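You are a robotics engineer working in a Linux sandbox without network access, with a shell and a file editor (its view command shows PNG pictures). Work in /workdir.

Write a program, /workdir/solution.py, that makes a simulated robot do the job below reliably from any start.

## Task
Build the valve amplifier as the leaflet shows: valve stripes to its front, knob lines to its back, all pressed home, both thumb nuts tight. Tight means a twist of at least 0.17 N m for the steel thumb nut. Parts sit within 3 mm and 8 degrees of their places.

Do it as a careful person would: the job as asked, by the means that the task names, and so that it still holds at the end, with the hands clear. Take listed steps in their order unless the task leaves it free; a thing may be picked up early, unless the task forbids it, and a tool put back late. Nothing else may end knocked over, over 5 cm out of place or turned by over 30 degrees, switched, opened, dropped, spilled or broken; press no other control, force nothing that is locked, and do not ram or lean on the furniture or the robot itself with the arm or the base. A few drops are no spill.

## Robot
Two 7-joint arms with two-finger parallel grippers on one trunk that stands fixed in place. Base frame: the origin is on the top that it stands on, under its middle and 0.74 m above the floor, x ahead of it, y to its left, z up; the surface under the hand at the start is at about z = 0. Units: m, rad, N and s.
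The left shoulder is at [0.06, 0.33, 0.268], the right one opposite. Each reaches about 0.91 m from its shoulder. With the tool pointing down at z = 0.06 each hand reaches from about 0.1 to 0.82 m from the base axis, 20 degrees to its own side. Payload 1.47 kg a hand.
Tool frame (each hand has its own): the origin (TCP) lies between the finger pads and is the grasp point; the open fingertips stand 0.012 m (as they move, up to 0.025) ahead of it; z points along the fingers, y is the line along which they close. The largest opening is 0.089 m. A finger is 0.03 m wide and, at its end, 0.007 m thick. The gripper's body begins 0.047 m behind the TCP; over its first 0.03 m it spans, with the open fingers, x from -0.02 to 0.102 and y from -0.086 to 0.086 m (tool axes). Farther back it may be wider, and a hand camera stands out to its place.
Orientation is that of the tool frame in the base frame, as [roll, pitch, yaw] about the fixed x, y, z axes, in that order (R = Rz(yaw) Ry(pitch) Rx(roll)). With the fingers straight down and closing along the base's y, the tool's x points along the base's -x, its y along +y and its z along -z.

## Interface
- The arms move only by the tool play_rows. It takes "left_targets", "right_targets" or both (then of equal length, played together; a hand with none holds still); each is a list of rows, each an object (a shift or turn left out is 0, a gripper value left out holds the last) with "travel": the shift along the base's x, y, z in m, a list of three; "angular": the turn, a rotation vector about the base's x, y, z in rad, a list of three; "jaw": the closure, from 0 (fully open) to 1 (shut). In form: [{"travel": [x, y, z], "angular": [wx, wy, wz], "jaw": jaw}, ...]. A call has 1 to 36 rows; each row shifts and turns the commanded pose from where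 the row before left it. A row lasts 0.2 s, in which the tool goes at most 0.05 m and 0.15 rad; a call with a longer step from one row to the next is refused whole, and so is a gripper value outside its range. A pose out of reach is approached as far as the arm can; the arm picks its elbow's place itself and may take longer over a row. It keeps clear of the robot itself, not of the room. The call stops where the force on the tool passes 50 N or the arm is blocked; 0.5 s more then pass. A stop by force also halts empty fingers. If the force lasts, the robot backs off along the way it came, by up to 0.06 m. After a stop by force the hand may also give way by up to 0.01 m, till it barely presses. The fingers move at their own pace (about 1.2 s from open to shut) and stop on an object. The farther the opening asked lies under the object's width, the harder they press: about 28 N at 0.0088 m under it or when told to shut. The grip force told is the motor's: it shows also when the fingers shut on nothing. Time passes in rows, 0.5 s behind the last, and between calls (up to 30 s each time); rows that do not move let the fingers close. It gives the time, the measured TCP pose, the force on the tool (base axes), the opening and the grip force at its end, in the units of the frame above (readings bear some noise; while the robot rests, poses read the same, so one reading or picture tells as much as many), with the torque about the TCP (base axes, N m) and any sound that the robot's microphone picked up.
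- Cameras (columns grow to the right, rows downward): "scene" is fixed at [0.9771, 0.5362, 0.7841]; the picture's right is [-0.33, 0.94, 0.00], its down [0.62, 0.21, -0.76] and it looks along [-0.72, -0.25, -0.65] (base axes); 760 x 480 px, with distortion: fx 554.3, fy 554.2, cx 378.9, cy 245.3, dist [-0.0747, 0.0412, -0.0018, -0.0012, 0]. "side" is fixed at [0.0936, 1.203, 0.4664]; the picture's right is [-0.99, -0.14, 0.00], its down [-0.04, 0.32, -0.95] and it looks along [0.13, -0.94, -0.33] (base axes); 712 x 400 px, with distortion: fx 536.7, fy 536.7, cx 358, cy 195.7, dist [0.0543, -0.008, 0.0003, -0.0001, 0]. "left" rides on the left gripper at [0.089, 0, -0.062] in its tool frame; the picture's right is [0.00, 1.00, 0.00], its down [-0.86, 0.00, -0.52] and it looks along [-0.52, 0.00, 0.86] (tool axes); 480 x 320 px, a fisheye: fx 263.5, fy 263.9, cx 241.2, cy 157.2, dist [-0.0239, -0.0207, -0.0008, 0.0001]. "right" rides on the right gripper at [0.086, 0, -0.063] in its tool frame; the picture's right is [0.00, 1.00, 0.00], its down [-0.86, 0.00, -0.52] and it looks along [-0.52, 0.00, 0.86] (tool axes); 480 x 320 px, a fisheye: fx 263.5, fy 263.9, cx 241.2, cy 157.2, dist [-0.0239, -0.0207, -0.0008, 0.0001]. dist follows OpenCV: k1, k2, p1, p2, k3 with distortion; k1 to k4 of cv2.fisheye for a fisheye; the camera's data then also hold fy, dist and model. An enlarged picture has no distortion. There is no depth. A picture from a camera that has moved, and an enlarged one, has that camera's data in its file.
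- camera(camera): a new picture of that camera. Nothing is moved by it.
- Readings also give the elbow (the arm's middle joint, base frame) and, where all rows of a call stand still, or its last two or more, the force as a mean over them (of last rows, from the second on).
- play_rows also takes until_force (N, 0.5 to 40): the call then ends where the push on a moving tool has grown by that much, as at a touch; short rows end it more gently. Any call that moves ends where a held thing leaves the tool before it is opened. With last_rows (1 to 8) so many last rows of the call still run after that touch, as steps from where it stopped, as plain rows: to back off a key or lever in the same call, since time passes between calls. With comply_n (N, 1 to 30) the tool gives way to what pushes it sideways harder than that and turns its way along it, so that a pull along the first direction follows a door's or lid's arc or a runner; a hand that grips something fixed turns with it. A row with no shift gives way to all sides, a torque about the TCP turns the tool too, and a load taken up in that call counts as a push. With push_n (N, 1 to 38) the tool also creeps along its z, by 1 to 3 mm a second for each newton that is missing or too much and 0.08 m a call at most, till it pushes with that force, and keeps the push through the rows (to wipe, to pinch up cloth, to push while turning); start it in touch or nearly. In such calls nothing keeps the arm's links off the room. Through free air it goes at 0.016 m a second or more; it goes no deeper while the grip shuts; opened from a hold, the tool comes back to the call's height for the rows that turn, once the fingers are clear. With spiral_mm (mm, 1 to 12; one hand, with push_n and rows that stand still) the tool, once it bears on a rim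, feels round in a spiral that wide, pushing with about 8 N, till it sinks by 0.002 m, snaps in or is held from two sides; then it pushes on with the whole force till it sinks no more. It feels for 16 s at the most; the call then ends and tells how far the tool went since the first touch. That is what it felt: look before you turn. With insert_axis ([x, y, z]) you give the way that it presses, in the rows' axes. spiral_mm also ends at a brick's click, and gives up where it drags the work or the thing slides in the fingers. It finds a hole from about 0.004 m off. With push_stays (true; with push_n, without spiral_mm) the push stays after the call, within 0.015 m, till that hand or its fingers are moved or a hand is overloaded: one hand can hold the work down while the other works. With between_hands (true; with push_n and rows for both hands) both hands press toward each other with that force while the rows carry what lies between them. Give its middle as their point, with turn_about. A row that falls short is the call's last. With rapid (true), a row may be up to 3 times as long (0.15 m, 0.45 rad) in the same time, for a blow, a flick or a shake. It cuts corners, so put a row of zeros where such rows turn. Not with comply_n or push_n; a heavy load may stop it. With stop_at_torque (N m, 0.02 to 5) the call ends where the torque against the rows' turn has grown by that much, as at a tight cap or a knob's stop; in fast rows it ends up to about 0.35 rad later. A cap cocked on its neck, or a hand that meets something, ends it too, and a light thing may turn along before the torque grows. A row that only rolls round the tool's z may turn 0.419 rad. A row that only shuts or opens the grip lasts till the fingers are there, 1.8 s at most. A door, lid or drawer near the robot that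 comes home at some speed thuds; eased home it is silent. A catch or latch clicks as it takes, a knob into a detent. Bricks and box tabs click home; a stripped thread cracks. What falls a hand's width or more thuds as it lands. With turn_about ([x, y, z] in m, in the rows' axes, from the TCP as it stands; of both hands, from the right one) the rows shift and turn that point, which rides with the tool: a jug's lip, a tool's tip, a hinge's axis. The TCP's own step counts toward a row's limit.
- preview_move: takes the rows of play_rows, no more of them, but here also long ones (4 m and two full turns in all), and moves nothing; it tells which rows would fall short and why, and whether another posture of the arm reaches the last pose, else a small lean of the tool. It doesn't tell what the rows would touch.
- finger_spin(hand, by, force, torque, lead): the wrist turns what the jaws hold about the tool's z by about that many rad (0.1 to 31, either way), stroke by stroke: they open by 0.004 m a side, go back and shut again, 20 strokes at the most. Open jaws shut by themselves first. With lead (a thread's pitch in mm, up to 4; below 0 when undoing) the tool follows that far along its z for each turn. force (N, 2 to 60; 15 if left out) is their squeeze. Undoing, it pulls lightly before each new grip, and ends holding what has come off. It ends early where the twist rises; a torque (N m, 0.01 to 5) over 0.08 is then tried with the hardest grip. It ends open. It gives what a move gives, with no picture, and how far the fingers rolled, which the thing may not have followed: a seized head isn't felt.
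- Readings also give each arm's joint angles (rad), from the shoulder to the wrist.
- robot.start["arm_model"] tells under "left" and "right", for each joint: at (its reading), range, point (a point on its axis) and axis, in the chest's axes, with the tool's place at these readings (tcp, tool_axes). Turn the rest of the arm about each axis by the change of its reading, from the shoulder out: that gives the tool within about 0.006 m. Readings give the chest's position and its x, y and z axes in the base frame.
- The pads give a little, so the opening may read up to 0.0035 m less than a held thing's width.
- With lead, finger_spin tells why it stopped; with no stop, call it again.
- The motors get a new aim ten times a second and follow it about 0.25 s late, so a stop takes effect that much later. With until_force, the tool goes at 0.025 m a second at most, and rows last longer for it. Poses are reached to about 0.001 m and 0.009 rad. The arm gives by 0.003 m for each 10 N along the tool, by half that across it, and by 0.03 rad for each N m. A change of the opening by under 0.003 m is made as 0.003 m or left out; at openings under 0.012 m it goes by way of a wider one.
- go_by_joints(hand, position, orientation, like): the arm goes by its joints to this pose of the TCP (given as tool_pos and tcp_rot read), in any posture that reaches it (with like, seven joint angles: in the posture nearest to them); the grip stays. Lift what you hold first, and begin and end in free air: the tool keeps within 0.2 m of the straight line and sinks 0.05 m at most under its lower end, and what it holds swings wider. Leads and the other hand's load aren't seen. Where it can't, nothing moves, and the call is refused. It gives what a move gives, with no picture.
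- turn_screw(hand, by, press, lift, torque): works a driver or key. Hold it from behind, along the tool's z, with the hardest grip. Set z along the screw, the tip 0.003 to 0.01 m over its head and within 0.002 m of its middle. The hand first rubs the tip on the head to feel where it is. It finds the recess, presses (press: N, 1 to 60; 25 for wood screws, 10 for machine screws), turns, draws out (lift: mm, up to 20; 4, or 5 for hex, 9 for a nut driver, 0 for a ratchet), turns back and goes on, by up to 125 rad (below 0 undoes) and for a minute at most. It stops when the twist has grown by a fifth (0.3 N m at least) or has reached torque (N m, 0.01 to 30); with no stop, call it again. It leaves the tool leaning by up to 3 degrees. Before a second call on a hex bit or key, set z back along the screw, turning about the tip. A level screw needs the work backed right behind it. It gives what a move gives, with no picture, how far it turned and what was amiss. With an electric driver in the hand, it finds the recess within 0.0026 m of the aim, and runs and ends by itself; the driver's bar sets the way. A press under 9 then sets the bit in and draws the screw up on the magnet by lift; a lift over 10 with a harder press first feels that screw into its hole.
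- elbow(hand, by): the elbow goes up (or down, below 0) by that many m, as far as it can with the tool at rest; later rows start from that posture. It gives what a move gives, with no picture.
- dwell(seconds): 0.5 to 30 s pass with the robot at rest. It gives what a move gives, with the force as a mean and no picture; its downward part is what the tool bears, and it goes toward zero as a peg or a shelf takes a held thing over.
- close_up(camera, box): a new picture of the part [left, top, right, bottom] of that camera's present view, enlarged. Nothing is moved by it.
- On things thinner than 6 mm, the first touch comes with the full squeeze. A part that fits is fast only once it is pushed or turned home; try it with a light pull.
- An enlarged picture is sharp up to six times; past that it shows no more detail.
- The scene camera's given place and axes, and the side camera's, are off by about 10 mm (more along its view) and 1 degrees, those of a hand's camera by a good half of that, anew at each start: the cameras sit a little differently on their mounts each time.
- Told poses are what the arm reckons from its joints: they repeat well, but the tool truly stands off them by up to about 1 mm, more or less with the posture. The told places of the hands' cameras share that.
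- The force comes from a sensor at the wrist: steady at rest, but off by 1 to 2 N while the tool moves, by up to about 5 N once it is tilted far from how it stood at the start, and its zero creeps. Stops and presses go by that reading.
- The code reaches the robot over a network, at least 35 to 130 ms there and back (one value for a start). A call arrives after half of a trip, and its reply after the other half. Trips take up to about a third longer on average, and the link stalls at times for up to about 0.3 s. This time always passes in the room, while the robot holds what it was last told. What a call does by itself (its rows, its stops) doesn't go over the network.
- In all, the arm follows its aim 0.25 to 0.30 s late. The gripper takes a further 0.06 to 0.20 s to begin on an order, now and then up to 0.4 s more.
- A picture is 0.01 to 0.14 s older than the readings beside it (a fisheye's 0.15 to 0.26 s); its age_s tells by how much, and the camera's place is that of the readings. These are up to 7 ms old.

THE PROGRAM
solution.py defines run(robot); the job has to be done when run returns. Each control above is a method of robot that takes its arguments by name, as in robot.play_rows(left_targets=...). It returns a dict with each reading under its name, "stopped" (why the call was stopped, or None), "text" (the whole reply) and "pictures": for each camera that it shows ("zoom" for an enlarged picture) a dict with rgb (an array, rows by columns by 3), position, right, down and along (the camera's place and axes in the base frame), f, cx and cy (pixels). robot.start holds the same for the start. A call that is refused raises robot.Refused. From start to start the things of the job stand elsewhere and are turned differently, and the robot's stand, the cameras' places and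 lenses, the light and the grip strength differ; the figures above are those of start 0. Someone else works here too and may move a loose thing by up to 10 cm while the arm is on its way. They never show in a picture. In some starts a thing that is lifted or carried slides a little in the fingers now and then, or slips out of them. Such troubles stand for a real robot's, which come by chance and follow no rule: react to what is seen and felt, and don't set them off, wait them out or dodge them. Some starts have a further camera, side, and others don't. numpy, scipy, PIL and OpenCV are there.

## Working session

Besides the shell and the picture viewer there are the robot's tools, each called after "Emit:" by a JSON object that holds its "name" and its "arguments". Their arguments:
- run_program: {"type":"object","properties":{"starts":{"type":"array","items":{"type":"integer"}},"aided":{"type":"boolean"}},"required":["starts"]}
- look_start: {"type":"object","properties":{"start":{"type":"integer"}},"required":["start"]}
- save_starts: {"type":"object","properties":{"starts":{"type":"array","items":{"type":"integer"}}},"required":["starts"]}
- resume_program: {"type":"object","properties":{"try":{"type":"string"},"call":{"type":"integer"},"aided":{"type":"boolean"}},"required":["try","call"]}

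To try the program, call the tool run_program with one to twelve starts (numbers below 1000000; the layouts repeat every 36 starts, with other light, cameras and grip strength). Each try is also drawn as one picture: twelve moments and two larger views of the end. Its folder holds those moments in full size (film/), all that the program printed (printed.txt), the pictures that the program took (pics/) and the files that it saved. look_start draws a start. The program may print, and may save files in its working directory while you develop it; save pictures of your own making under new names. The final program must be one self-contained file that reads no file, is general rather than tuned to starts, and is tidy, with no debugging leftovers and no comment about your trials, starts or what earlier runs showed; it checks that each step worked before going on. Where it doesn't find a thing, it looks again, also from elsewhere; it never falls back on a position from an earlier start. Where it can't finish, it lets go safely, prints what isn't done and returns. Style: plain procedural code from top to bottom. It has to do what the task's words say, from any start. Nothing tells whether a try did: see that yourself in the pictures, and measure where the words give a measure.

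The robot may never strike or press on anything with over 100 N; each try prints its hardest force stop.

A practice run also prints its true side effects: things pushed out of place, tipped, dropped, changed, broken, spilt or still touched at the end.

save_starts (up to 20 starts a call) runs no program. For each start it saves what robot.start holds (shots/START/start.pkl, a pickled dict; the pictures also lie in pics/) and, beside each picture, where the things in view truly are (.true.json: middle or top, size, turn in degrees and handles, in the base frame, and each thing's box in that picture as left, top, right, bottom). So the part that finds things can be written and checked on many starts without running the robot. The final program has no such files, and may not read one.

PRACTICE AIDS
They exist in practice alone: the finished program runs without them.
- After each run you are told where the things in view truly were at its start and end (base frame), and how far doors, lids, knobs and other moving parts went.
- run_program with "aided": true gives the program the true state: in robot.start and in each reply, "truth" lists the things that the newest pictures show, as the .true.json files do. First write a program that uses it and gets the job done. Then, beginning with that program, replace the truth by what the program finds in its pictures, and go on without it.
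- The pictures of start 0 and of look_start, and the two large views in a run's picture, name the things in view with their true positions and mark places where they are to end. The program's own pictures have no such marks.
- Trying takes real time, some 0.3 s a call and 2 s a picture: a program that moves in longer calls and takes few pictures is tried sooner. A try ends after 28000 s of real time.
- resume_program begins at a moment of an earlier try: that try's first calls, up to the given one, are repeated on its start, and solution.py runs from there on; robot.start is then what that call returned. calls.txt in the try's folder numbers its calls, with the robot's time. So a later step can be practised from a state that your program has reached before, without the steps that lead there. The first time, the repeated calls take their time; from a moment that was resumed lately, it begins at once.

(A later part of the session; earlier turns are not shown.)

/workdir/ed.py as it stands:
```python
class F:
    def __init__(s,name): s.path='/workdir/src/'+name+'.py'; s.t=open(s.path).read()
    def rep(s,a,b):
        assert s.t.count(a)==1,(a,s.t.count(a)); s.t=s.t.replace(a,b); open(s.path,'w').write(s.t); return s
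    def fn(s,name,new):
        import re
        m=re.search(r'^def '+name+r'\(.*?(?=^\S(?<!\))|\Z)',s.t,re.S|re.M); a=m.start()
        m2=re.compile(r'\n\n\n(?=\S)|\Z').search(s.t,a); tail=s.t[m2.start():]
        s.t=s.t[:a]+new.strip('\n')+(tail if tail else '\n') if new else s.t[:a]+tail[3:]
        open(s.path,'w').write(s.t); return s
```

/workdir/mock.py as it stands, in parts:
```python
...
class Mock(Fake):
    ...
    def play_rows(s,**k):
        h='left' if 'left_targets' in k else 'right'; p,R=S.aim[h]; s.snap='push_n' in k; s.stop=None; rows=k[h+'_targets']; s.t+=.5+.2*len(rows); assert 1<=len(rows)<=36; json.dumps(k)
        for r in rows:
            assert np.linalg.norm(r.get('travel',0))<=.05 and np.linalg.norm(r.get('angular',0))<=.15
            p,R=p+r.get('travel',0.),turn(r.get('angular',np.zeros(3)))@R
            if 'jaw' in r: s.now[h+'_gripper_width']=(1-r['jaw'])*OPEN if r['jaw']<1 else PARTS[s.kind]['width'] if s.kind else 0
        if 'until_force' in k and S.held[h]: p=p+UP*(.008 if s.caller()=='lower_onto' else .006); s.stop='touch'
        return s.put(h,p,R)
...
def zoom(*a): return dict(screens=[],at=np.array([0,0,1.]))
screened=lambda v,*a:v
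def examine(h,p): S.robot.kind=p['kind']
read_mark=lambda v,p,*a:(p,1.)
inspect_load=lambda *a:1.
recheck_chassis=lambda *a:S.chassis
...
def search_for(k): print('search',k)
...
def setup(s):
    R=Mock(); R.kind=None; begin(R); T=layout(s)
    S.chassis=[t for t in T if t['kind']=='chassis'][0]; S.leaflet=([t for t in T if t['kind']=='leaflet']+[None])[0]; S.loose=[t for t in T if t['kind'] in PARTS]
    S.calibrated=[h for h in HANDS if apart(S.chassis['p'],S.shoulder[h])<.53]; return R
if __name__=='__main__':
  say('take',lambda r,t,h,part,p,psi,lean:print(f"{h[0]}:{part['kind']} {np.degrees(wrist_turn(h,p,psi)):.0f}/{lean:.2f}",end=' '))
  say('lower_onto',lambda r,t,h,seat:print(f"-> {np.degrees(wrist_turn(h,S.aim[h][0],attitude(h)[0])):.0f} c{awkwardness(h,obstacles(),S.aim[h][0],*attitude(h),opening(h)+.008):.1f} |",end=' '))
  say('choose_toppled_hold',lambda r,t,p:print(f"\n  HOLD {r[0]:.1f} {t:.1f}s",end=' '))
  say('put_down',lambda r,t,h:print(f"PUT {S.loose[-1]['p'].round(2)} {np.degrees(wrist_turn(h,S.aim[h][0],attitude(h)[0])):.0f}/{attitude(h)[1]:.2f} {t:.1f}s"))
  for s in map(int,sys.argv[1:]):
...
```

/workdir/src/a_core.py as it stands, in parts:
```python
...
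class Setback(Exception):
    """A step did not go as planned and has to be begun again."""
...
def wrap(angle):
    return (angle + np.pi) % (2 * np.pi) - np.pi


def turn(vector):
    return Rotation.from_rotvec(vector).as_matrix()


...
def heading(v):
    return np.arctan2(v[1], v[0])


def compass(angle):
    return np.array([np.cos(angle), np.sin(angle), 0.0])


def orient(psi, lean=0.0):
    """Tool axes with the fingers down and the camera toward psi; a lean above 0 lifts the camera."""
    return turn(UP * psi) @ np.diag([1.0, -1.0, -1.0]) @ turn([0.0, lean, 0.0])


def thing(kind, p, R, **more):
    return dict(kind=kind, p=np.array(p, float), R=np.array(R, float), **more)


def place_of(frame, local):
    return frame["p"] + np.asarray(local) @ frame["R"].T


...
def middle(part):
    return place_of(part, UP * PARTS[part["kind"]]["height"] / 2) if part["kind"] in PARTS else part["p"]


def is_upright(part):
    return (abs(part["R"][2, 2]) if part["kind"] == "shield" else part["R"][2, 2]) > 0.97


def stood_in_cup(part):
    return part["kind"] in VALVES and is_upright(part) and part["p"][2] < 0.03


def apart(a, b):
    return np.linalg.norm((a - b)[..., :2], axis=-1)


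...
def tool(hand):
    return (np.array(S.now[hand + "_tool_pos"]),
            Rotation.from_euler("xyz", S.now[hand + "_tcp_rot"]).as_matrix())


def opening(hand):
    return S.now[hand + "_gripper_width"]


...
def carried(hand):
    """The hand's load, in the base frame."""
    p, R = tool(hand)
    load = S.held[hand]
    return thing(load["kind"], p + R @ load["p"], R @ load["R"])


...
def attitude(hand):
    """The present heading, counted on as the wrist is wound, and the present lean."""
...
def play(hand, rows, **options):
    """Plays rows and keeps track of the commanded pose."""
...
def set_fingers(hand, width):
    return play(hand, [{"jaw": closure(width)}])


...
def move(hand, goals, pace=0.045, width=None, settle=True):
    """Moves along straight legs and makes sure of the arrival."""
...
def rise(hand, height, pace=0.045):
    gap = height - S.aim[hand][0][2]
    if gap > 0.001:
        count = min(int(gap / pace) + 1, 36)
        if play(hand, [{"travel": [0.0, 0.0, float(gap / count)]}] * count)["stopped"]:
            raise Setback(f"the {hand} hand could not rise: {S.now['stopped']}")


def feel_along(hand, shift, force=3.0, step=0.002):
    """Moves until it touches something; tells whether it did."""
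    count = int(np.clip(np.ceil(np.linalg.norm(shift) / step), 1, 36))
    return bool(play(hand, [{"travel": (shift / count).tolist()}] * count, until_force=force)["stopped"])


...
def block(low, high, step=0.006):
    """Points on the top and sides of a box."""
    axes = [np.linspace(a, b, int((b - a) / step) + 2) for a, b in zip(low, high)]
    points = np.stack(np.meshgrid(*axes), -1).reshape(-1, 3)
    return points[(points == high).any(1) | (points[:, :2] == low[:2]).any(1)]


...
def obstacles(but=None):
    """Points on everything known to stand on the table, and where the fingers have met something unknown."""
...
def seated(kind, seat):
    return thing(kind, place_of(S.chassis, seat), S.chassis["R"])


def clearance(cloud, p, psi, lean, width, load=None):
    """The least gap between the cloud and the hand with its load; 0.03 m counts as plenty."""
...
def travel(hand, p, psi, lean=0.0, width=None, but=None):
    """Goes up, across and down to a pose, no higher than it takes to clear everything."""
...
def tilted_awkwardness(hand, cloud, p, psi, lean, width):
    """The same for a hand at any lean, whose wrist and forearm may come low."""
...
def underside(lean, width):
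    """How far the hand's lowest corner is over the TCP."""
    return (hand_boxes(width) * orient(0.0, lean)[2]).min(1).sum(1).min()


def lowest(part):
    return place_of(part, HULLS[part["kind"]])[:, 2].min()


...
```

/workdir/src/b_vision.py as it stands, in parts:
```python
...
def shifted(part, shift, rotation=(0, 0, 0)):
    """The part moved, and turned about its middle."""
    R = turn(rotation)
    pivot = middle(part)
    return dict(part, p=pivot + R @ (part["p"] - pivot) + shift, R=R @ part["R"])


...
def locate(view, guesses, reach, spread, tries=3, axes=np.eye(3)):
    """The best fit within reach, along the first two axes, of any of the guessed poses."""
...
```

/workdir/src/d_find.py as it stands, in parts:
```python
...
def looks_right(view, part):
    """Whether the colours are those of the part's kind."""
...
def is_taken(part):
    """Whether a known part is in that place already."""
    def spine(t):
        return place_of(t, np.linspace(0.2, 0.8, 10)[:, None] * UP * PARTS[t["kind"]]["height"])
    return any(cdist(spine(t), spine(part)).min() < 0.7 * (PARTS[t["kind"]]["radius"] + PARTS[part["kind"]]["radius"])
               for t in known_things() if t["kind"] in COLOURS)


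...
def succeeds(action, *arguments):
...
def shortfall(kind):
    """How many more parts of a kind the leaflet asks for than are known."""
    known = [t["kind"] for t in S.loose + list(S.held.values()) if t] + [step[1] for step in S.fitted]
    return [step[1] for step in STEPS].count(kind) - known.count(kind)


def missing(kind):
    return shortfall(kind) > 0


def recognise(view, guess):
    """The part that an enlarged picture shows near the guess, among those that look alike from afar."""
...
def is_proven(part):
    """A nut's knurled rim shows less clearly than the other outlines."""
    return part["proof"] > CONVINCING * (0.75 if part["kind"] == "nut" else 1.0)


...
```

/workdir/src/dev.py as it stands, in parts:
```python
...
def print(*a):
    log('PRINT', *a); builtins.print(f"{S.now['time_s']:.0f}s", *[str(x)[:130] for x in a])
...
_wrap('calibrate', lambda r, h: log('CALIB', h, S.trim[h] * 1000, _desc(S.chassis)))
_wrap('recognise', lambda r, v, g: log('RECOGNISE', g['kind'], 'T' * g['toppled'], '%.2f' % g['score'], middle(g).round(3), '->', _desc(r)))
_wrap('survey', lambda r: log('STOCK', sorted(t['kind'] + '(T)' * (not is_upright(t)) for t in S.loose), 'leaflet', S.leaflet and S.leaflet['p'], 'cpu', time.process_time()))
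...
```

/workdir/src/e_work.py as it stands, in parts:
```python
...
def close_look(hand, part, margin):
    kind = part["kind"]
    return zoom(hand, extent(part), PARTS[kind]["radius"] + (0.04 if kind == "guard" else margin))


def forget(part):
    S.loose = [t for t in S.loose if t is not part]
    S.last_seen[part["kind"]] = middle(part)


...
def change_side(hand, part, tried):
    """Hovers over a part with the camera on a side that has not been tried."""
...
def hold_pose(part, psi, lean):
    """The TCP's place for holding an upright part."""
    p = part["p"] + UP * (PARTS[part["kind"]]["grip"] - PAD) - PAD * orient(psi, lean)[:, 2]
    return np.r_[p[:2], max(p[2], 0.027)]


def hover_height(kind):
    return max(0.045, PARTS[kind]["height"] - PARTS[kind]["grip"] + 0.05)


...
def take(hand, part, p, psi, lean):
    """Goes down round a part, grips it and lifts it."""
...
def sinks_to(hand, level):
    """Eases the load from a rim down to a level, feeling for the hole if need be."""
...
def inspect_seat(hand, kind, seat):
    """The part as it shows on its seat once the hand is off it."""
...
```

View /workdir/v/a.png

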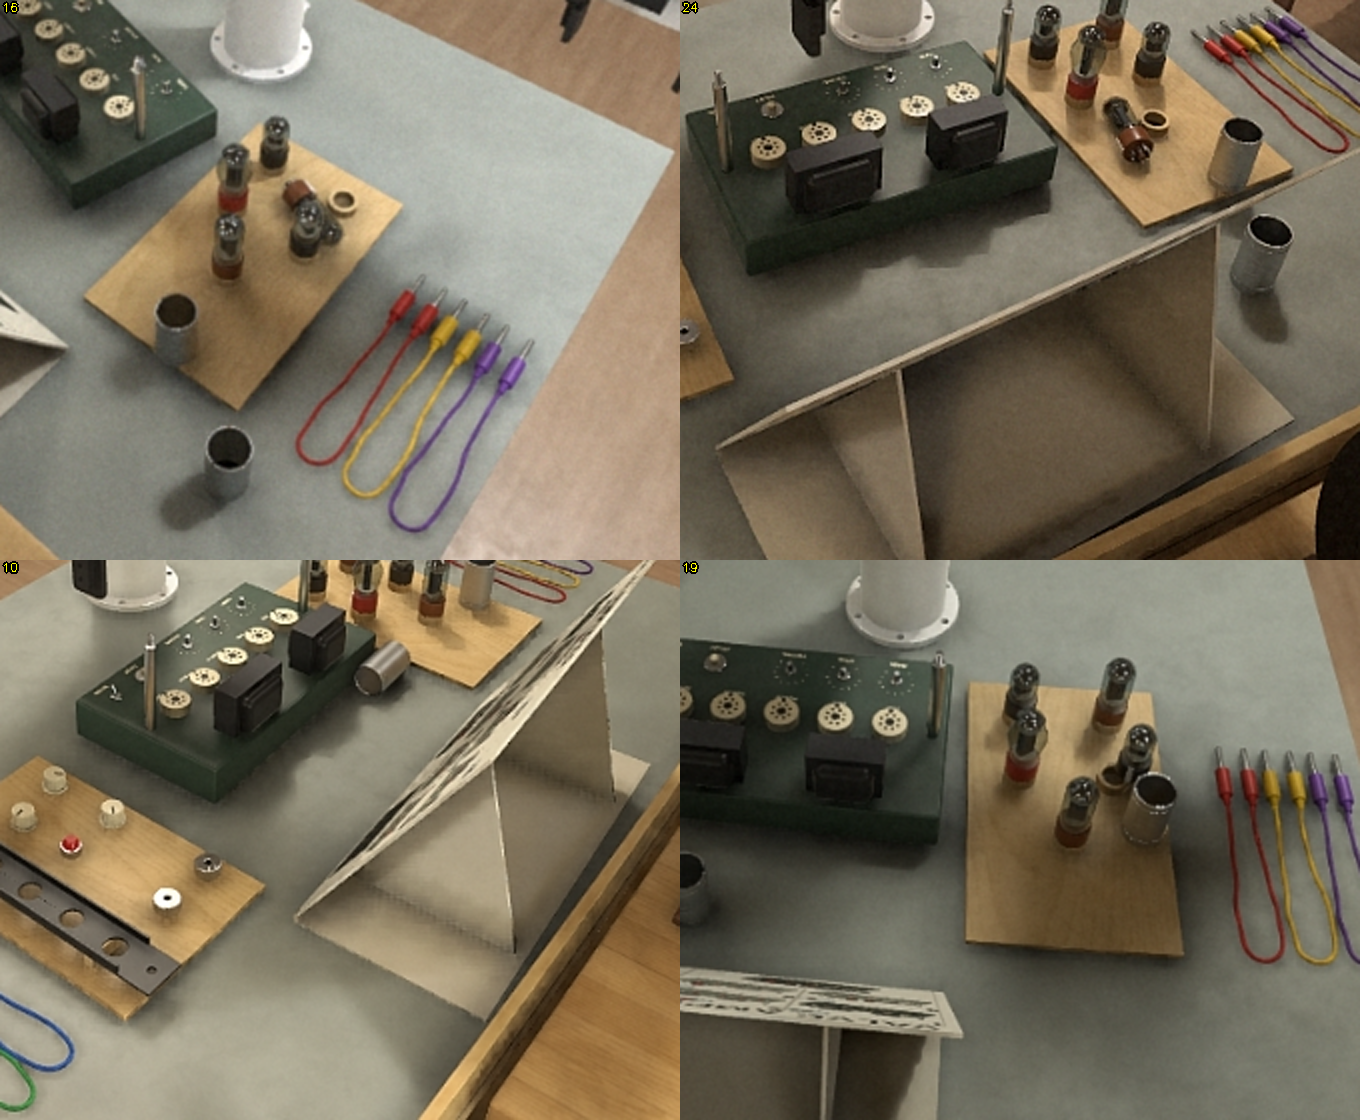

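```bash
cd /workdir && cat > e5.py <<'EOF'
from ed import F
a=F('a_core')
a.rep('''    hulls["guard"] = np.vstack([block([-0.16, -0.022, 0], [0.16, 0.022, 0.003]),
                                block([-0.125, -0.022, 0], [0.125, 0.022, 0.012])])''','''    hulls["guard"] = np.vstack([block([-0.16, -0.022, 0], [0.16, 0.022, 0.0025])]
                               + [block([-0.13, y, 0], [0.13, y + 0.002, 0.012]) for y in (-0.022, 0.02)])''')
d=F('d_find')
d.rep('''    last = S.last_seen.get(kind, S.chassis["p"])
''','''    last, lacking = S.last_seen.get(kind, S.chassis["p"]), shortfall(kind)
''')
d.rep('''        if any(t["kind"] == kind for t in S.loose):
            return''','''        if shortfall(kind) < lacking:
            return''')
e=F('e_work')
e.fn('examine','''
def examine(hand, part):
    """Brings what is known of a loose part up to date from close by."""
    kind, upright = part["kind"], is_upright(part)
    view = screened(close_look(hand, part, 0.018), part)
    if kind != "guard" and not part.get("examined"):
        seen = recognise(view, dict(part, level=lowest(part)))
        if is_proven(seen):
            part.update(seen, examined=True)
        if (part["kind"], is_upright(part)) != (kind, upright):
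            raise Setback(f"the {kind} is not what it seemed from afar")
    tilt = 0.02 if upright else 0.1
    seen = locate(view, [part], 0.014, [0.002, 0.002, 0.004, tilt, tilt, max(tilt, 0.03)])
    if seen["score"] < CONVINCING - 0.04 or kind != "guard" and not (seen["proof"] > 0.26 and looks_right(view, seen)):
        forget(part)
        raise Setback(f"the {kind} is not where it was")
    level = min((0.0, BOARD + 0.001 * (kind in VALVES), DECK), key=lambda z: abs(z - seen["p"][2]))
    if upright and abs(level - seen["p"][2]) < 0.004:
        ray = middle(seen) - view["at"]
        seen = shifted(seen, ray * (level - seen["p"][2]) / ray[2])
    if apart(middle(seen), middle(part)) > 0.005:
        seen.update(bumps=[], marked=False)
    part.update(seen, examined=True)
    return view
''')
e.rep('''            return take(hand, part, hold_pose(part, psi, lean), psi, lean)''','''            return take(hand, part, hold_pose(part, psi, lean), psi, lean, PARTS[kind]["width"])''')
e.rep('''def take(hand, part, p, psi, lean):
    """Goes down round a part, grips it and lifts it."""
    kind = part["kind"]
    width = PARTS[kind]["width"]
''','''def take(hand, part, p, psi, lean, width):
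    """Goes down round a part, grips it and lifts it."""
    kind = part["kind"]
''')
e.rep('R.T @ part["R"], width=opening(hand))','R.T @ part["R"], width=opening(hand), psi=psi)')
e.fn('let_go','''
def let_go(hand, spare=0.009):
    part = carried(hand)
    set_fingers(hand, S.held[hand]["width"] + spare)
    S.held[hand] = None
    S.last_seen[part["kind"]] = middle(part)
    return part
''')
e.rep('''def righting_lean(load):''','''DETOUR = 30.0  # the cost of laying a part down elsewhere first


def righting_lean(load):''')
e.fn('resting_places','''
def resting_places(kind):
    """Where parts have been and nothing is now: cups for valves, its rails for the guard, level ground for others."""
    def suits(part):
        if kind in VALVES:
            return stood_in_cup(part)
        return part["kind"] == kind or kind != "guard" and (part["kind"] in ON_LEVEL_GROUND or not is_upright(part))

    places = [np.r_[middle(part)[:2], lowest(part)] for part in S.vacated if suits(part) and lowest(part) < 0.03]
    return [p for p in places if not is_taken(thing(kind, p, np.eye(3)))]


def pose_for(load, place, psi, lean):
    """The TCP's place when the load rests at a place, and the load as it then rests."""
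    R = orient(psi, lean)
    part = thing(load["kind"], R @ load["p"], R @ load["R"])
    p = place - np.r_[(part["p"] if is_upright(part) else middle(part))[:2], lowest(part)]
    return p, shifted(part, p)
''')
e.fn('release_pose','''
def release_pose(load, place, psi):
    """The TCP, lean, fall and cost for leaving the load at a place, as upright as the hand can."""
    kind = load["kind"]
    lean = np.clip(righting_lean(load), -0.6, 1.25 if PARTS[kind]["height"] > 0.03 else 1.1)
    p, part = pose_for(load, place, psi, lean)
    fall = max(0.0, 0.002 - (p[2] - place[2]) - underside(lean, load["width"]))
    tilt = np.arccos(min(part["R"][2, 2], 1.0))
    topples = tilt > (0.06 if kind in VALVES else 0.25 if kind == "shield" else 9) or kind in VALVES and fall > 0
    return p + fall * UP, lean, fall, 4 * tilt + 200 * fall + 100 * topples
''')
e.fn('ways_to_release','''
def ways_to_release(hand, load, cloud, places):
    """Costs, places and headings for leaving the load upright, the best first."""
    kind, ways = load["kind"], []
    for place, psi in product(places, load["psi"] + np.radians(np.arange(0, 1 if kind == "guard" else 360, 20))):
        p, lean, _, cost = release_pose(load, place, psi)
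        if kind not in VALVES:
            cost += 300 * max(0, PARTS[kind]["radius"] + 0.008 - apart(cloud, place).min())
        if cost < 100:
            cost += tilted_awkwardness(hand, cloud, p, psi, lean, load["width"] + 0.014)
        if cost < 100:
            ways.append((cost, place, psi))
    return sorted(ways, key=lambda way: way[0])
''')
e.fn('toppled_holds','''
def toppled_holds(part):
    """Poses of the hand round a toppled part, each with the part as the hand would then hold it."""
    kind = part["kind"]
    height, width, floor = PARTS[kind]["height"], PARTS[kind]["width"], lowest(part)
    stations = (0.02, 0.034, 0.046, 0.058) if kind in VALVES else (0.033, 0.043) if kind == "shield" else (height / 2,)
    twists = np.arange(0, 2 * np.pi, np.pi if abs(part["R"][2, 2]) < 0.95 else np.pi / 4)
    grips = list(product([part], stations, twists, [width]))
    if kind == "shield":
        grips += product([shifted(part, 0, part["R"][:, 1] * np.pi)], stations, twists, [width])
        grips += product([part], [height / 2], twists + np.pi / 2, [height])
    holds = []
    for (end, along, twist, width), lean, x in product(grips, (-0.6, -0.48, -0.34, -0.15, 0.0, 0.2, 0.45, 0.8, 1.0, 1.1),
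                                                       (-0.007, 0.0, 0.007) if height < 0.03 else (0.0,)):
        psi = heading(part["R"][:, 2]) + twist
        R, point = orient(psi, lean), place_of(end, UP * along)
        p = point - R @ [x, 0, 0.01]
        p[2] = max(p[2], floor + 0.002 - underside(lean, width))
        across, _, ahead = (point - p) @ R
        if abs(across) < 0.009 and ahead < 0.02:
            holds.append((p, lean, thing(kind, (end["p"] - p) @ R, R.T @ end["R"], width=width, psi=psi)))
    return holds


def ranked_holds(hands, part, cloud, limit):
    """Costs, hands and holds for a toppled part, the best first; the second cost leaves out standing it up."""
    ranked = []
    for hand, (p, lean, load) in product(hands, toppled_holds(part)):
        standing = min(release_pose(load, np.zeros(3), 0.0)[3], DETOUR)
        if standing < limit:
            cost = tilted_awkwardness(hand, cloud, p, load["psi"], lean, load["width"] + 0.018)
            cost += (standing == DETOUR) * (2 * abs(lean) + 40 * abs(middle(load)[0]))
            if apart(S.aim[hand][0], p) < 0.04:
                cost += 0.3 * np.hypot(wrap(load["psi"] - attitude(hand)[0]), lean - attitude(hand)[1])
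            if cost < 100:
                ranked.append((cost + standing, cost, hand, p, lean, load))
    return sorted(ranked, key=lambda hold: hold[0])
''')
e.fn('choose_toppled_hold','''
def choose_toppled_hold(part):
    """The hand, its place and lean, and the load as it will be held."""
    kind, others = part["kind"], obstacles(part)
    places = resting_places(kind)
    if kind not in VALVES and lowest(part) < 0.03:
        places.append(np.r_[middle(part)[:2], lowest(part)])
    options = []
    for _, cost, hand, p, lean, load in ranked_holds(S.calibrated, part, obstacles(), 100)[:5]:
        ways = ways_to_release(hand, load, others, places)
        options.append((cost + (ways[0][0] if ways else DETOUR), hand, p, lean, load))
    if not options:
        raise Setback(f"the hand cannot get round the {kind} as it lies")
    return min(options, key=lambda option: option[0])[1:]
''')
e.fn('pick_toppled','''
def pick_toppled(part):
    """Takes a toppled part, if it can with the hand leaning so that the opposite lean stands it up."""
    hand, p, lean, load = choose_toppled_hold(part)
    for _ in range(4):
        travel(hand, p + UP * hover_height(part["kind"]), load["psi"], lean, load["width"] + 0.02)
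        examine(hand, part)
        viewer, spot = hand, p
        hand, p, lean, load = choose_toppled_hold(part)
        if hand == viewer and apart(p, spot) < 0.02 and abs(wrap(load["psi"] - attitude(hand)[0])) < 0.3:
            part.update(p=p + orient(load["psi"], lean) @ load["p"], R=orient(load["psi"], lean) @ load["R"])
            return take(hand, part, p, load["psi"], lean, load["width"])
    raise Setback(f"the {part['kind']} does not lie still")


def lay_down(hand):
    """Lays a load that cannot be stood up as it is held where the hand gets round it better."""
    load, lean, cloud = S.held[hand], attitude(hand)[1], obstacles()
    ways = []
    for place, psi in product(resting_places("shield"), np.radians(np.arange(0, 360, 30))):
        p, part = pose_for(load, place, psi, lean)
        if clearance(cloud, p, psi, lean, load["width"] + 0.016, load) > 0.006:
            ways.append((tilted_awkwardness(hand, cloud, p, psi, lean, load["width"] + 0.016), p, psi, part))
    options = []
    for cost, p, psi, part in sorted(ways, key=lambda way: way[0])[:30]:
        holds = ranked_holds(S.calibrated, part, cloud, DETOUR)
        options.append((cost + (holds[0][0] if holds else DETOUR), p, psi))
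        if options[-1][0] < 1:
            break
    cost, p, psi = min(options, key=lambda option: option[0], default=(100, None, None))
    if cost >= 100:
        raise Setback(f"there is no place to put the {load['kind']} down")
    travel(hand, p + 0.03 * UP, psi, lean)
    feel_along(hand, -0.038 * UP, 3)
    if not holds_load(hand):
        raise Setback("the part has left the fingers")
    S.loose.append(let_go(hand, 0.016))
    rise(hand, p[2] + 0.06, 0.012)
''')
e.fn('put_down','''
def put_down(hand):
    """Leaves the load standing on a free place, to be taken again from above."""
    kind = S.held[hand]["kind"]
    for _, place, psi in ways_to_release(hand, S.held[hand], obstacles(), resting_places(kind))[:4]:
        p, lean, _, _ = release_pose(S.held[hand], place, psi)
        if succeeds(travel, hand, p + 0.04 * UP - 0.035 * compass(psi) * (kind in VALVES), psi, lean):
            break
    else:
        return lay_down(hand)
    if kind in VALVES:
        cup = thing("cup", place, np.eye(3))
        view = zoom(hand, place + 0.012 * UP, 0.03)
        view["screens"].append((carried(hand), BOXES[kind]))
        cup = locate(screened(view), [cup], 0.012, [0.002, 0.002, 0.0005, 0, 0, 0])
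        place = np.r_[cup["p"][:2], place[2]] if cup["score"] > CONVINCING else place
    inspect_load(hand, False)
    p, lean, fall, cost = release_pose(S.held[hand], place, psi)
    if cost >= 100:
        raise Setback(f"the {kind} has swung in the fingers")
    move(hand, [(p + 0.04 * UP, psi, lean), (p + 0.018 * UP, psi, lean)], 0.015)
    feel_along(hand, -UP * (0.018 if fall else 0.024), 3, 0.0015)
    if kind in VALVES and not sinks_to(hand, place[2]):
        raise Setback(f"the {kind} does not go into the cup")
    part = let_go(hand, 0.016)
    S.loose.append(thing(kind, np.r_[part["p"][:2], place[2]], turn(UP * heading(part["R"][:, 0]))))
    rise(hand, p[2] + 0.06, 0.012)
''')
e.fn('regrip','''
def regrip(hand, seat):
    """Lets the entered part right itself, and takes hold of it squarely again."""
    load, (psi, lean) = S.held[hand], attitude(hand)
    part = let_go(hand, 0.008)
    part = thing(part["kind"], np.r_[place_of(S.chassis, seat)[:2], part["p"][2]], turn(UP * heading(part["R"][:, 0])))
    move(hand, [(hold_pose(part, psi, lean), psi, lean)], 0.004)
    set_fingers(hand, 0.0)
    p, R = tool(hand)
    S.held[hand] = dict(load, p=(part["p"] - p) @ R, R=R.T @ part["R"])
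''')
e.rep('for strokes_done in range(7):','for spins in range(7):').rep('or strokes_done > 2:','or spins > 2:')
e.rep('''    marked, contrast = read_mark(view, seen, 0.6) if kind in MARKED else (seen, 0.0)
    return marked if contrast > CLEAR_MARK else seen''','''    marked, contrast = read_mark(view, seen, 0.6) if kind in MARKED else (seen, 0.0)
    return dict(marked, marked=True) if contrast > CLEAR_MARK else seen''')
e.fn('correct_mark','''
def correct_mark(hand, kind, seat):
    """Checks the line or stripe of a part that is home, and turns the part if that is off."""
    (psi, lean), tried = attitude(hand), []
    for _ in range(5):
        seen = inspect_seat(hand, kind, seat)
        skew = wrap(heading(seen["R"][:, 0]) - heading(S.chassis["R"][:, 0]))
        if not seen.get("marked"):
            change_side(hand, seated(kind, seat), tried)
        elif abs(skew) < 0.1:
            return
        else:
            p = hold_pose(seated(kind, seat), psi, lean)
            travel(hand, p + UP * hover_height(kind), psi, lean)
            feel_along(hand, p - S.aim[hand][0], 5, 0.004)
            set_fingers(hand, 0.0)
            play(hand, [{"angular": [0.0, 0.0, -skew / 8]}] * 8, stop_at_torque=0.3)
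            set_fingers(hand, PARTS[kind]["width"] + 0.009)
    print(f"The mark on the {kind} may be askew.")
''')
e.rep('''    if not any(t["kind"] == kind for t in S.loose):
        search_for(kind)''','''    if missing(kind):
        search_for(kind)''')
e.rep('"""After a setback: notes what the hands still hold, lifts them clear and finds the chassis again."""','"""After a setback: notes what the hands still hold and lifts them clear."""')
e.rep('''    for _ in range(10):
        try:
            hand = next(''','''    for _ in range(16):
        try:
            hand = next(''')
e.rep('''    for hand in HANDS:
        succeeds(park, hand)''','''    for hand in HANDS:
        if S.held[hand]:
            succeeds(put_down, hand)
    for hand in HANDS:
        succeeds(park, hand)''')
e.t=e.t.replace('def holds(hand)','def holds_load(hand)').replace(' holds(hand)',' holds_load(hand)'); open(e.path,'w').write(e.t)
a.rep('''SNAPPING = MARKED + ("cap",)
''','''SNAPPING = MARKED + ("cap",)
ON_LEVEL_GROUND = ("knob", "cap", "shield")
''')
EOF
python e5.py
sed -i "s/_wrap('choose_toppled_hold'.*/_wrap('choose_toppled_hold', lambda r, p: log('  HOLD', r[0], r[1], 'psi %.0f lean %.2f w %.3f'%(np.degrees(r[3]['psi']), r[2], r[3]['width']), 'mid', middle(r[3]).round(3), 'stand %.1f' % release_pose(r[3], np.zeros(3), 0.)[3]))/" src/dev.py
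sed -i "s/    s = f\"{t\['kind'\]} sc {t.get('score', 0):.2f} at/    s = f\"{t['kind']} sc {t.get('score', 0):.2f}\/{t.get('proof', 0):.2f} at/" src/dev.py
sed -i "s/'T' \* g\['toppled'\], '%.2f' % g\['score'\]/'T' * (not is_upright(g)), '%.2f' % g.get('score', 0)/" src/dev.py
python - <<'EOF'
s=open('/workdir/mock.py').read()
s=s.replace("def examine(h,p): S.robot.kind=p['kind']","def examine(h,p): S.robot.kind=p['kind']\n_take=take\ndef take(h,part,p,psi,lean,w): S.robot.w=w; return _take(h,part,p,psi,lean,w)")
s=s.replace("PARTS[s.kind]['width'] if s.kind else 0","s.w if s.kind else 0")
s=s.replace("lambda r,t,h,part,p,psi,lean:","lambda r,t,h,part,p,psi,lean,w:")
s=s.replace('''print(f"\\n  HOLD {r[0]:.1f} {t:.1f}s",end=' ')''','''print(f"\\n  HOLD lean {r[2]} w {r[3]['width']} mid {middle(r[3]).round(3)} stand {release_pose(r[3], np.zeros(3), 0.)[3]:.1f} {t:.1f}s",end=' ')''')
s=s.replace("    S.calibrated=[","    if s==24:\n        t=[t for t in S.loose if t['tilt']>30][0]; t.update(shifted(t,0,UP*(np.radians(200)-heading(t['R'][:,2]))))\n    S.vacated=[thing('tall',{16:[.215,.545,.01],24:[.36,.5,.01]}[s],np.eye(3))] if s in (16,24) else []\n    S.calibrated=[")
s=s.replace("rows=k[h+'_targets'];","rows=k[h+'_targets'];")
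open('/workdir/mock.py','w').write(s)
EOF
export OMP_NUM_THREADS=1 OPENBLAS_NUM_THREADS=1; (python mock.py 10 24 2 5 7 > v/m1.txt 2>&1) & python mock.py 16 4 17 21 34 35 > v/m2.txt 2>&1; wait; cat v/m1.txt v/m2.txt | cut -c1-420 | grep -v '^l:knob' 
```

```text
== 10
   IK fail left [0.251 0.316 0.084] -0.68 -0.0
-> -35 c1.9 |    IK fail left [0.251 0.316 0.084] -0.68 0.0
   IK fail left [0.251 0.316 0.084] -0.68 0.0
-> 10 c1.5 |    IK fail left [0.252 0.263 0.084] -0.16 -0.0
   IK fail left [0.252 0.263 0.084] -0.16 0.0
  HOLD lean -0.6 w 0.066 mid [ 0.   -0.    0.01] stand 106.3 0.7s 
  HOLD lean -0.6 w 0.066 mid [ 0.   -0.    0.01] stand 106.3 0.6s l:shield -2/-0.60 PUT [ 0.37 -0.06  0.03] 80/-0.60 0.4s

  HOLD lean -0.34 w 0.0384 mid [-0.009  0.     0.014] stand 0.0 2.9s 
  HOLD lean -0.34 w 0.0384 mid [-0.009  0.     0.014] stand 0.0 2.9s l:shield -9/-0.34 PUT [ 0.35 -0.09  0.01] -106/1.23 0.6s
l:shield -105/0.00 -> -104 c1.8 | l:tall 69/0.00 -> 136 c0.0 | l:tall 74/0.00 -> 145 c0.1 | l:fat 111/0.00 -> 142 c0.0 | l:guard 58/0.00 -> 116 c0.0 | l:nut -9/0.00 -> -5 c2.3 | l:nut 46/0.00 -> 47 c2.3 | 
 cpu 15 sim 439
== 24
   IK fail left [0.224 0.311 0.084] 0.16 -0.12
-> 16 c2.3 |    IK fail left [0.224 0.311 0.084] 0.16 -0.12
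   IK fail left [0.224 0.311 0.084] 0.16 -0.12
-> 27 c1.5 |    IK fail left [0.22  0.205 0.084] -0.19 0.0
   IK fail left [0.22  0.205 0.084] -0.19 0.0
l:cap 40/0.00 -> 41 c1.8 |    IK fail left [0.215 0.455 0.078] 2.36 -0.0
   IK fail left [0.215 0.455 0.078] 2.36 -0.0
   IK fail left [0.215 0.455 0.087] 2.36 -0.0
   IK fail left [0.215 0.455 0.096] 2.36 -0.0
l:short 96/0.00 -> 114 c1.3 | l:short 17/0.00 -> 107 c0.0 | l:shield -110/0.00 -> -106 c1.8 | l:shield -90/0.00 -> -93 c1.8 | l:tall 66/0.00 -> 138 c0.0 | second tall valve: the hand cannot get round the tall as it lies
second tall valve: the hand cannot get round the tall as it lies
second tall valve: the hand cannot get round the tall as it lies
second tall valve: the hand cannot get round the tall as it lies
second tall valve: the hand cannot get round the tall as it lies
second tall valve: the hand cannot get round the tall as it lies
second tall valve: the hand cannot get round the tall as it lies
second tall valve: the hand cannot get round the tall as it lies
second tall valve: the hand cannot get round the tall as it lies
second tall valve: the hand cannot get round the tall as it lies
second tall valve: the hand cannot get round the tall as it lies
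second tall valve: the hand cannot get round the tall as it lies
second tall valve: the hand cannot get round the tall as it lies
second tall valve: the hand cannot get round the tall as it lies
second tall valve: the hand cannot get round the tall as it lies
second tall valve: the hand cannot get round the tall as it lies
STOP the second tall valve would not go on

 cpu 8 sim 272
== 2
   IK fail left [0.243 0.257 0.084] 0.51 -0.0
-> 51 c1.7 |    IK fail left [0.243 0.257 0.084] 0.51 -0.0
   IK fail left [0.243 0.257 0.084] 0.51 -0.0
   IK fail left [0.215 0.455 0.078] 2.36 -0.0
   IK fail left [0.215 0.455 0.087] 2.36 -0.0
   IK fail left [0.215 0.455 0.096] 2.36 -0.0
l:short 96/0.00 -> 114 c1.3 | l:short 17/0.00 -> 106 c0.0 | l:shield -144/0.00 -> -106 c1.8 | 
  HOLD lean -0.6 w 0.0384 mid [ 0.002 -0.     0.012] stand 0.0 3.0s 
  HOLD lean -0.6 w 0.0384 mid [ 0.002 -0.     0.012] stand 0.0 3.1s l:shield -23/-0.60 PUT [ 0.51  0.52 -0.  ] -125/0.97 0.6s
l:shield -124/0.00 -> -104 c1.8 | l:tall 65/0.00 -> 136 c0.0 | l:tall 66/0.00 -> 145 c0.1 | l:fat 106/0.00 -> 143 c0.1 | l:guard 64/0.00 -> 116 c0.0 | l:nut -3/0.00 -> -5 c2.3 | l:nut -129/0.00 -> -133 c2.3 | 
 cpu 14 sim 401
== 5
r:knob -89/0.00 -> -92 c1.4 |    IK fail right [ 0.278 -0.293  0.038] 1.15 0.0
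   IK fail right [ 0.278 -0.293  0.038] 1.15 0.0
   IK fail right [ 0.278 -0.293  0.047] 1.15 0.0
r:knob 56/0.00 -> -7 c1.4 |    IK fail right [ 0.283 -0.344  0.038] 1.64 -0.0
   IK fail right [ 0.283 -0.344  0.038] 1.64 -0.0
r:knob 98/0.00 -> 119 c1.4 | r:cap 133/0.00 -> 131 c1.8 | l:short -25/0.00 -> -21 c0.2 | l:short -145/0.00 -> -58 c0.0 | l:shield -53/0.00 -> -51 c1.8 | 
  HOLD lean -0.48 w 0.0384 mid [-0.008 -0.     0.017] stand 0.0 4.3s 
  HOLD lean -0.48 w 0.0384 mid [-0.008 -0.     0.017] stand 0.0 4.3s l:shield 120/-0.48 PUT [0.6  0.37 0.  ] 92/1.09 0.7s
l:shield 90/0.00 -> 122 c1.8 | l:tall -114/0.00 -> -45 c0.0 |    IK fail left [0.259 0.31  0.088] 4.38 -0.0
   IK fail left [0.259 0.31  0.088] 4.38 -0.0
   IK fail left [0.259 0.31  0.097] 4.38 -0.0
l:tall -103/0.00 -> -52 c0.0 | l:fat -53/0.00 -> -40 c1.0 | r:guard 16/0.00 -> 55 c0.0 | r:nut -46/0.00 -> -49 c2.3 | r:nut -18/0.00 -> -13 c2.3 | 
 cpu 18 sim 418
== 7
   IK fail left [0.219 0.287 0.084] -0.42 -0.12
-> -9 c2.4 |    IK fail left [0.219 0.287 0.084] -0.42 -0.12
   IK fail left [0.219 0.287 0.084] -0.42 -0.12
   IK fail left [0.223 0.235 0.1  ] -1.47 -0.0
   IK fail left [0.223 0.235 0.084] -1.47 -0.0
-> -54 c2.0 |    IK fail left [0.223 0.235 0.084] -1.47 -0.0
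   IK fail left [0.223 0.235 0.084] -1.47 -0.0
   IK fail left [0.215 0.455 0.078] 2.36 0.0
   IK fail left [0.215 0.455 0.087] 2.36 0.0
   IK fail left [0.215 0.455 0.096] 2.36 0.0
l:short 96/0.00 -> 126 c1.3 | l:short 17/0.00 -> 117 c0.0 | l:shield 114/0.00 -> 116 c1.8 | 
  HOLD lean -0.6 w 0.0384 mid [-0.007  0.     0.018] stand 0.0 3.4s 
  HOLD lean -0.6 w 0.0384 mid [-0.007  0.     0.018] stand 0.0 3.4s l:shield 146/-0.60 PUT [0.55 0.5  0.  ] -104/0.97 0.6s
l:shield -113/0.00 -> -93 c1.8 | l:tall 65/0.00 -> 147 c0.2 | l:tall -144/0.00 -> -55 c0.0 | l:fat 106/0.00 -> 151 c0.5 | l:guard 63/0.00 -> 127 c0.0 | l:nut 5/0.00 -> 5 c2.3 | l:nut -120/0.00 -> -125 c2.3 | 
 cpu 14 sim 407
== 16
   IK fail left [0.233 0.316 0.084] -0.8 -0.12
-> -41 c2.3 |    IK fail left [0.233 0.316 0.084] -0.8 -0.12
   IK fail left [0.233 0.316 0.084] -0.8 -0.12
-> -4 c2.1 |    IK fail left [0.219 0.266 0.084] -0.45 -0.12
   IK fail left [0.219 0.266 0.084] -0.45 -0.12
   IK fail left [0.215 0.455 0.078] 2.36 -0.0
   IK fail left [0.215 0.455 0.087] 2.36 -0.0
   IK fail left [0.215 0.455 0.096] 2.36 -0.0
l:short 96/0.00 -> 101 c1.3 | l:short 47/0.00 -> 124 c0.0 | l:shield -74/0.00 -> -79 c1.8 | l:shield -63/0.00 -> -66 c1.8 | l:tall 65/0.00 -> 127 c0.0 | 
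  HOLD lean -0.34 w 0.0293 mid [0.025 0.    0.006] stand 101.6 0.2s 
  HOLD lean -0.34 w 0.0293 mid [0.025 0.    0.006] stand 101.6 0.2s l:tall 26/-0.34 PUT [ 0.26 -0.05  0.02] 90/-0.34 0.4s

  HOLD lean -0.48 w 0.0293 mid [ 0.012 -0.     0.01 ] stand 0.0 1.6s 
  HOLD lean -0.48 w 0.0293 mid [ 0.012 -0.     0.01 ] stand 0.0 1.6s l:tall 87/-0.48 PUT [0.36 0.5  0.01] 103/1.11 0.4s
l:tall -20/0.00 -> -92 c0.0 | l:fat 106/0.00 -> 137 c0.0 | l:guard 63/0.00 -> 107 c0.0 | l:nut -14/0.00 -> -18 c2.3 | l:nut 43/0.00 -> 43 c2.3 | 
 cpu 12 sim 442
== 4
-> 7 c2.1 |    IK fail left [0.231 0.324 0.084] 0.09 -0.12
   IK fail left [0.231 0.324 0.084] 0.09 -0.12
-> 5 c1.9 |    IK fail left [0.226 0.271 0.084] -0.26 -0.12
   IK fail left [0.226 0.271 0.084] -0.26 -0.12
   IK fail left [0.219 0.218 0.084] -0.61 -0.0
-> 0 c1.8 |    IK fail left [0.219 0.218 0.084] -0.61 -0.0
   IK fail left [0.219 0.218 0.084] -0.61 -0.0
l:cap 51/0.00 -> 46 c1.8 |    IK fail left [0.209 0.451 0.078] 2.36 -0.0
   IK fail left [0.209 0.451 0.078] 2.36 -0.0
   IK fail left [0.209 0.451 0.087] 2.36 -0.0
   IK fail left [0.209 0.451 0.096] 2.36 -0.0
l:short 96/0.00 -> 108 c1.3 | l:short 17/0.00 -> 101 c0.0 | l:shield -108/0.00 -> -112 c1.8 | 
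  HOLD lean -0.6 w 0.0384 mid [ 0.002 -0.     0.012] stand 0.0 3.4s 
  HOLD lean -0.6 w 0.0384 mid [ 0.002 -0.     0.012] stand 0.0 3.3s l:shield -25/-0.60 PUT [ 0.51  0.51 -0.  ] -106/0.97 0.7s
l:shield -105/0.00 -> -109 c1.8 | l:tall 66/0.00 -> 133 c0.0 | l:tall 75/0.00 -> 153 c0.6 | l:fat 107/0.00 -> 141 c0.0 | l:guard 63/0.00 -> 113 c0.0 | l:nut -10/0.00 -> -12 c2.3 | l:nut -134/0.00 -> -134 c2.3 | 
 cpu 15 sim 405
== 17
-> -47 c2.1 |    IK fail left [0.224 0.254 0.084] -1.26 -0.12
   IK fail left [0.224 0.254 0.084] -1.26 -0.12
   IK fail left [0.212 0.204 0.084] -0.73 0.0
-> -2 c1.7 |    IK fail left [0.212 0.204 0.084] -0.73 0.0
   IK fail left [0.212 0.204 0.084] -0.73 -0.0
l:cap -80/0.00 -> -76 c1.8 |    IK fail left [0.212 0.45  0.078] 2.37 -0.0
   IK fail left [0.212 0.45  0.078] 2.37 -0.0
   IK fail left [0.212 0.45  0.087] 2.37 -0.0
   IK fail left [0.212 0.45  0.096] 2.37 -0.0
l:short 98/0.00 -> 107 c1.3 | l:short 18/0.00 -> 99 c0.0 | l:shield -91/0.00 -> -93 c1.8 | 
  HOLD lean -0.48 w 0.0384 mid [-0.   -0.    0.01] stand 0.0 3.3s 
  HOLD lean -0.48 w 0.0384 mid [-0.   -0.    0.01] stand 0.0 3.2s l:shield -134/-0.48 PUT [0.46 0.48 0.01] -115/0.99 0.6s
l:shield -104/0.00 -> -101 c1.8 | l:tall 67/0.00 -> 131 c0.0 | l:tall 77/0.00 -> 151 c0.4 | l:fat 108/0.00 -> 139 c0.0 | l:guard 62/0.00 -> 111 c0.0 | l:nut -15/0.00 -> -13 c2.3 | l:nut -131/0.00 -> -135 c2.3 | 
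 cpu 15 sim 410
== 21
   IK fail left [0.234 0.257 0.1  ] -0.19 0.0
   IK fail left [0.234 0.257 0.084] -0.19 0.0
-> 12 c2.0 |    IK fail left [0.234 0.257 0.084] -0.19 0.0
   IK fail left [0.234 0.257 0.084] -0.19 0.0
-> 26 c1.5 |    IK fail left [0.224 0.205 0.084] -0.19 0.0
   IK fail left [0.224 0.205 0.084] -0.19 0.0
l:cap 40/0.00 -> 42 c1.8 |    IK fail left [0.215 0.455 0.078] 2.36 -0.0
   IK fail left [0.215 0.455 0.078] 2.36 -0.0
   IK fail left [0.215 0.455 0.087] 2.36 -0.0
   IK fail left [0.215 0.455 0.096] 2.36 -0.0
l:short 96/0.00 -> 107 c1.3 | l:short 17/0.00 -> 99 c0.0 | 
  HOLD lean -0.48 w 0.0384 mid [-0.008 -0.     0.017] stand 0.0 2.7s 
  HOLD lean -0.48 w 0.0384 mid [-0.008 -0.     0.017] stand 0.0 2.7s l:shield 43/-0.48 PUT [0.36 0.67 0.  ] 85/1.09 0.5s
l:shield 84/0.00 -> 87 c1.8 | 
  HOLD lean -0.34 w 0.0384 mid [-0.009  0.     0.014] stand 0.0 4.0s 
  HOLD lean -0.34 w 0.0384 mid [-0.009  0.     0.014] stand 0.0 4.0s l:shield -1/-0.34 PUT [ 0.3  -0.09  0.01] -90/1.23 0.7s
l:shield -89/0.00 -> -91 c1.8 | l:tall 65/0.00 -> 130 c0.0 | l:tall 76/0.00 -> 150 c0.4 | l:fat 106/0.00 -> 138 c0.0 | l:guard -118/0.00 -> -70 c0.0 | l:nut -15/0.00 -> -12 c2.3 | l:nut 39/0.00 -> 44 c2.3 | 
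 cpu 22 sim 439
== 34
   IK fail left [0.201 0.301 0.1  ] 0.16 -0.12
   IK fail left [0.201 0.301 0.084] 0.16 -0.12
-> 21 c3.3 |    IK fail left [0.201 0.301 0.084] 0.16 -0.12
   IK fail left [0.201 0.301 0.084] 0.16 -0.12
   IK fail left [0.201 0.301 0.123] 0.16 -0.12
   IK fail left [0.201 0.301 0.123] 0.16 -0.12
   IK fail left [0.2   0.248 0.084] -0.19 -0.12
-> 20 c2.4 |    IK fail left [0.2   0.248 0.084] -0.19 -0.12
   IK fail left [0.2   0.248 0.084] -0.19 -0.12
   IK fail left [0.197 0.195 0.084] -0.19 0.0
-> 34 c1.9 |    IK fail left [0.197 0.195 0.084] -0.19 0.0
   IK fail left [0.197 0.195 0.084] -0.19 0.0
l:cap -120/0.00 -> -124 c1.8 |    IK fail left [0.21  0.441 0.078] 2.34 -0.0
   IK fail left [0.21  0.441 0.078] 2.34 -0.0
   IK fail left [0.21  0.441 0.087] 2.34 -0.0
   IK fail left [0.21  0.441 0.096] 2.34 -0.0
l:short 98/0.00 -> 118 c1.5 | l:short 17/0.00 -> 112 c0.0 | l:shield 97/0.00 -> 98 c1.9 | 
  HOLD lean -0.6 w 0.0384 mid [ 0.002 -0.     0.012] stand 0.0 3.2s 
  HOLD lean -0.6 w 0.0384 mid [ 0.002 -0.     0.012] stand 0.0 3.3s l:shield 91/-0.60 PUT [ 0.3  -0.09  0.01] -87/0.97 0.6s
l:shield -86/0.00 -> -88 c1.8 | l:tall 66/0.00 -> 143 c0.1 | l:tall 66/0.00 -> 152 c0.5 | l:fat 108/0.00 -> 150 c0.4 | l:guard -118/0.00 -> -57 c0.0 | l:nut 1/0.00 -> -4 c2.5 | l:nut -131/0.00 -> -126 c2.3 | 
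 cpu 15 sim 416
== 35
   IK fail left [0.204 0.289 0.1  ] -0.49 -0.12
   IK fail left [0.204 0.289 0.084] -0.49 -0.12
-> -12 c3.0 |    IK fail left [0.204 0.289 0.084] -0.49 -0.12
   IK fail left [0.204 0.289 0.084] -0.49 -0.12
-> -25 c2.1 |    IK fail left [0.205 0.235 0.084] -1.01 -0.12
   IK fail left [0.205 0.235 0.084] -1.01 -0.12
-> -73 c1.5 |    IK fail left [0.206 0.184 0.084] 4.22 0.0
   IK fail left [0.206 0.184 0.084] 4.22 0.0
l:cap -60/0.00 -> -62 c1.8 |    IK fail left [0.215 0.455 0.078] 2.36 -0.0
   IK fail left [0.215 0.455 0.078] 2.36 -0.0
   IK fail left [0.215 0.455 0.087] 2.36 -0.0
   IK fail left [0.215 0.455 0.096] 2.36 -0.0
l:short 96/0.00 -> 123 c1.4 | l:short 17/0.00 -> 116 c0.0 | l:shield -82/0.00 -> -87 c1.9 | 
  HOLD lean -0.48 w 0.0384 mid [ 0.001 -0.     0.012] stand 0.0 3.1s 
  HOLD lean -0.48 w 0.0384 mid [ 0.001 -0.     0.012] stand 0.0 3.2s l:shield 37/-0.48 PUT [0.34 0.67 0.  ] 118/1.09 0.5s
l:shield 117/0.00 -> 136 c1.8 | l:tall 65/0.00 -> 147 c0.2 | l:tall -144/0.00 -> -55 c0.0 | l:fat -104/0.00 -> -59 c1.0 | l:guard 62/0.00 -> 127 c0.0 | l:nut 5/0.00 -> 1 c2.5 | l:nut 59/0.00 -> 56 c2.3 | 
 cpu 14 sim 405
```

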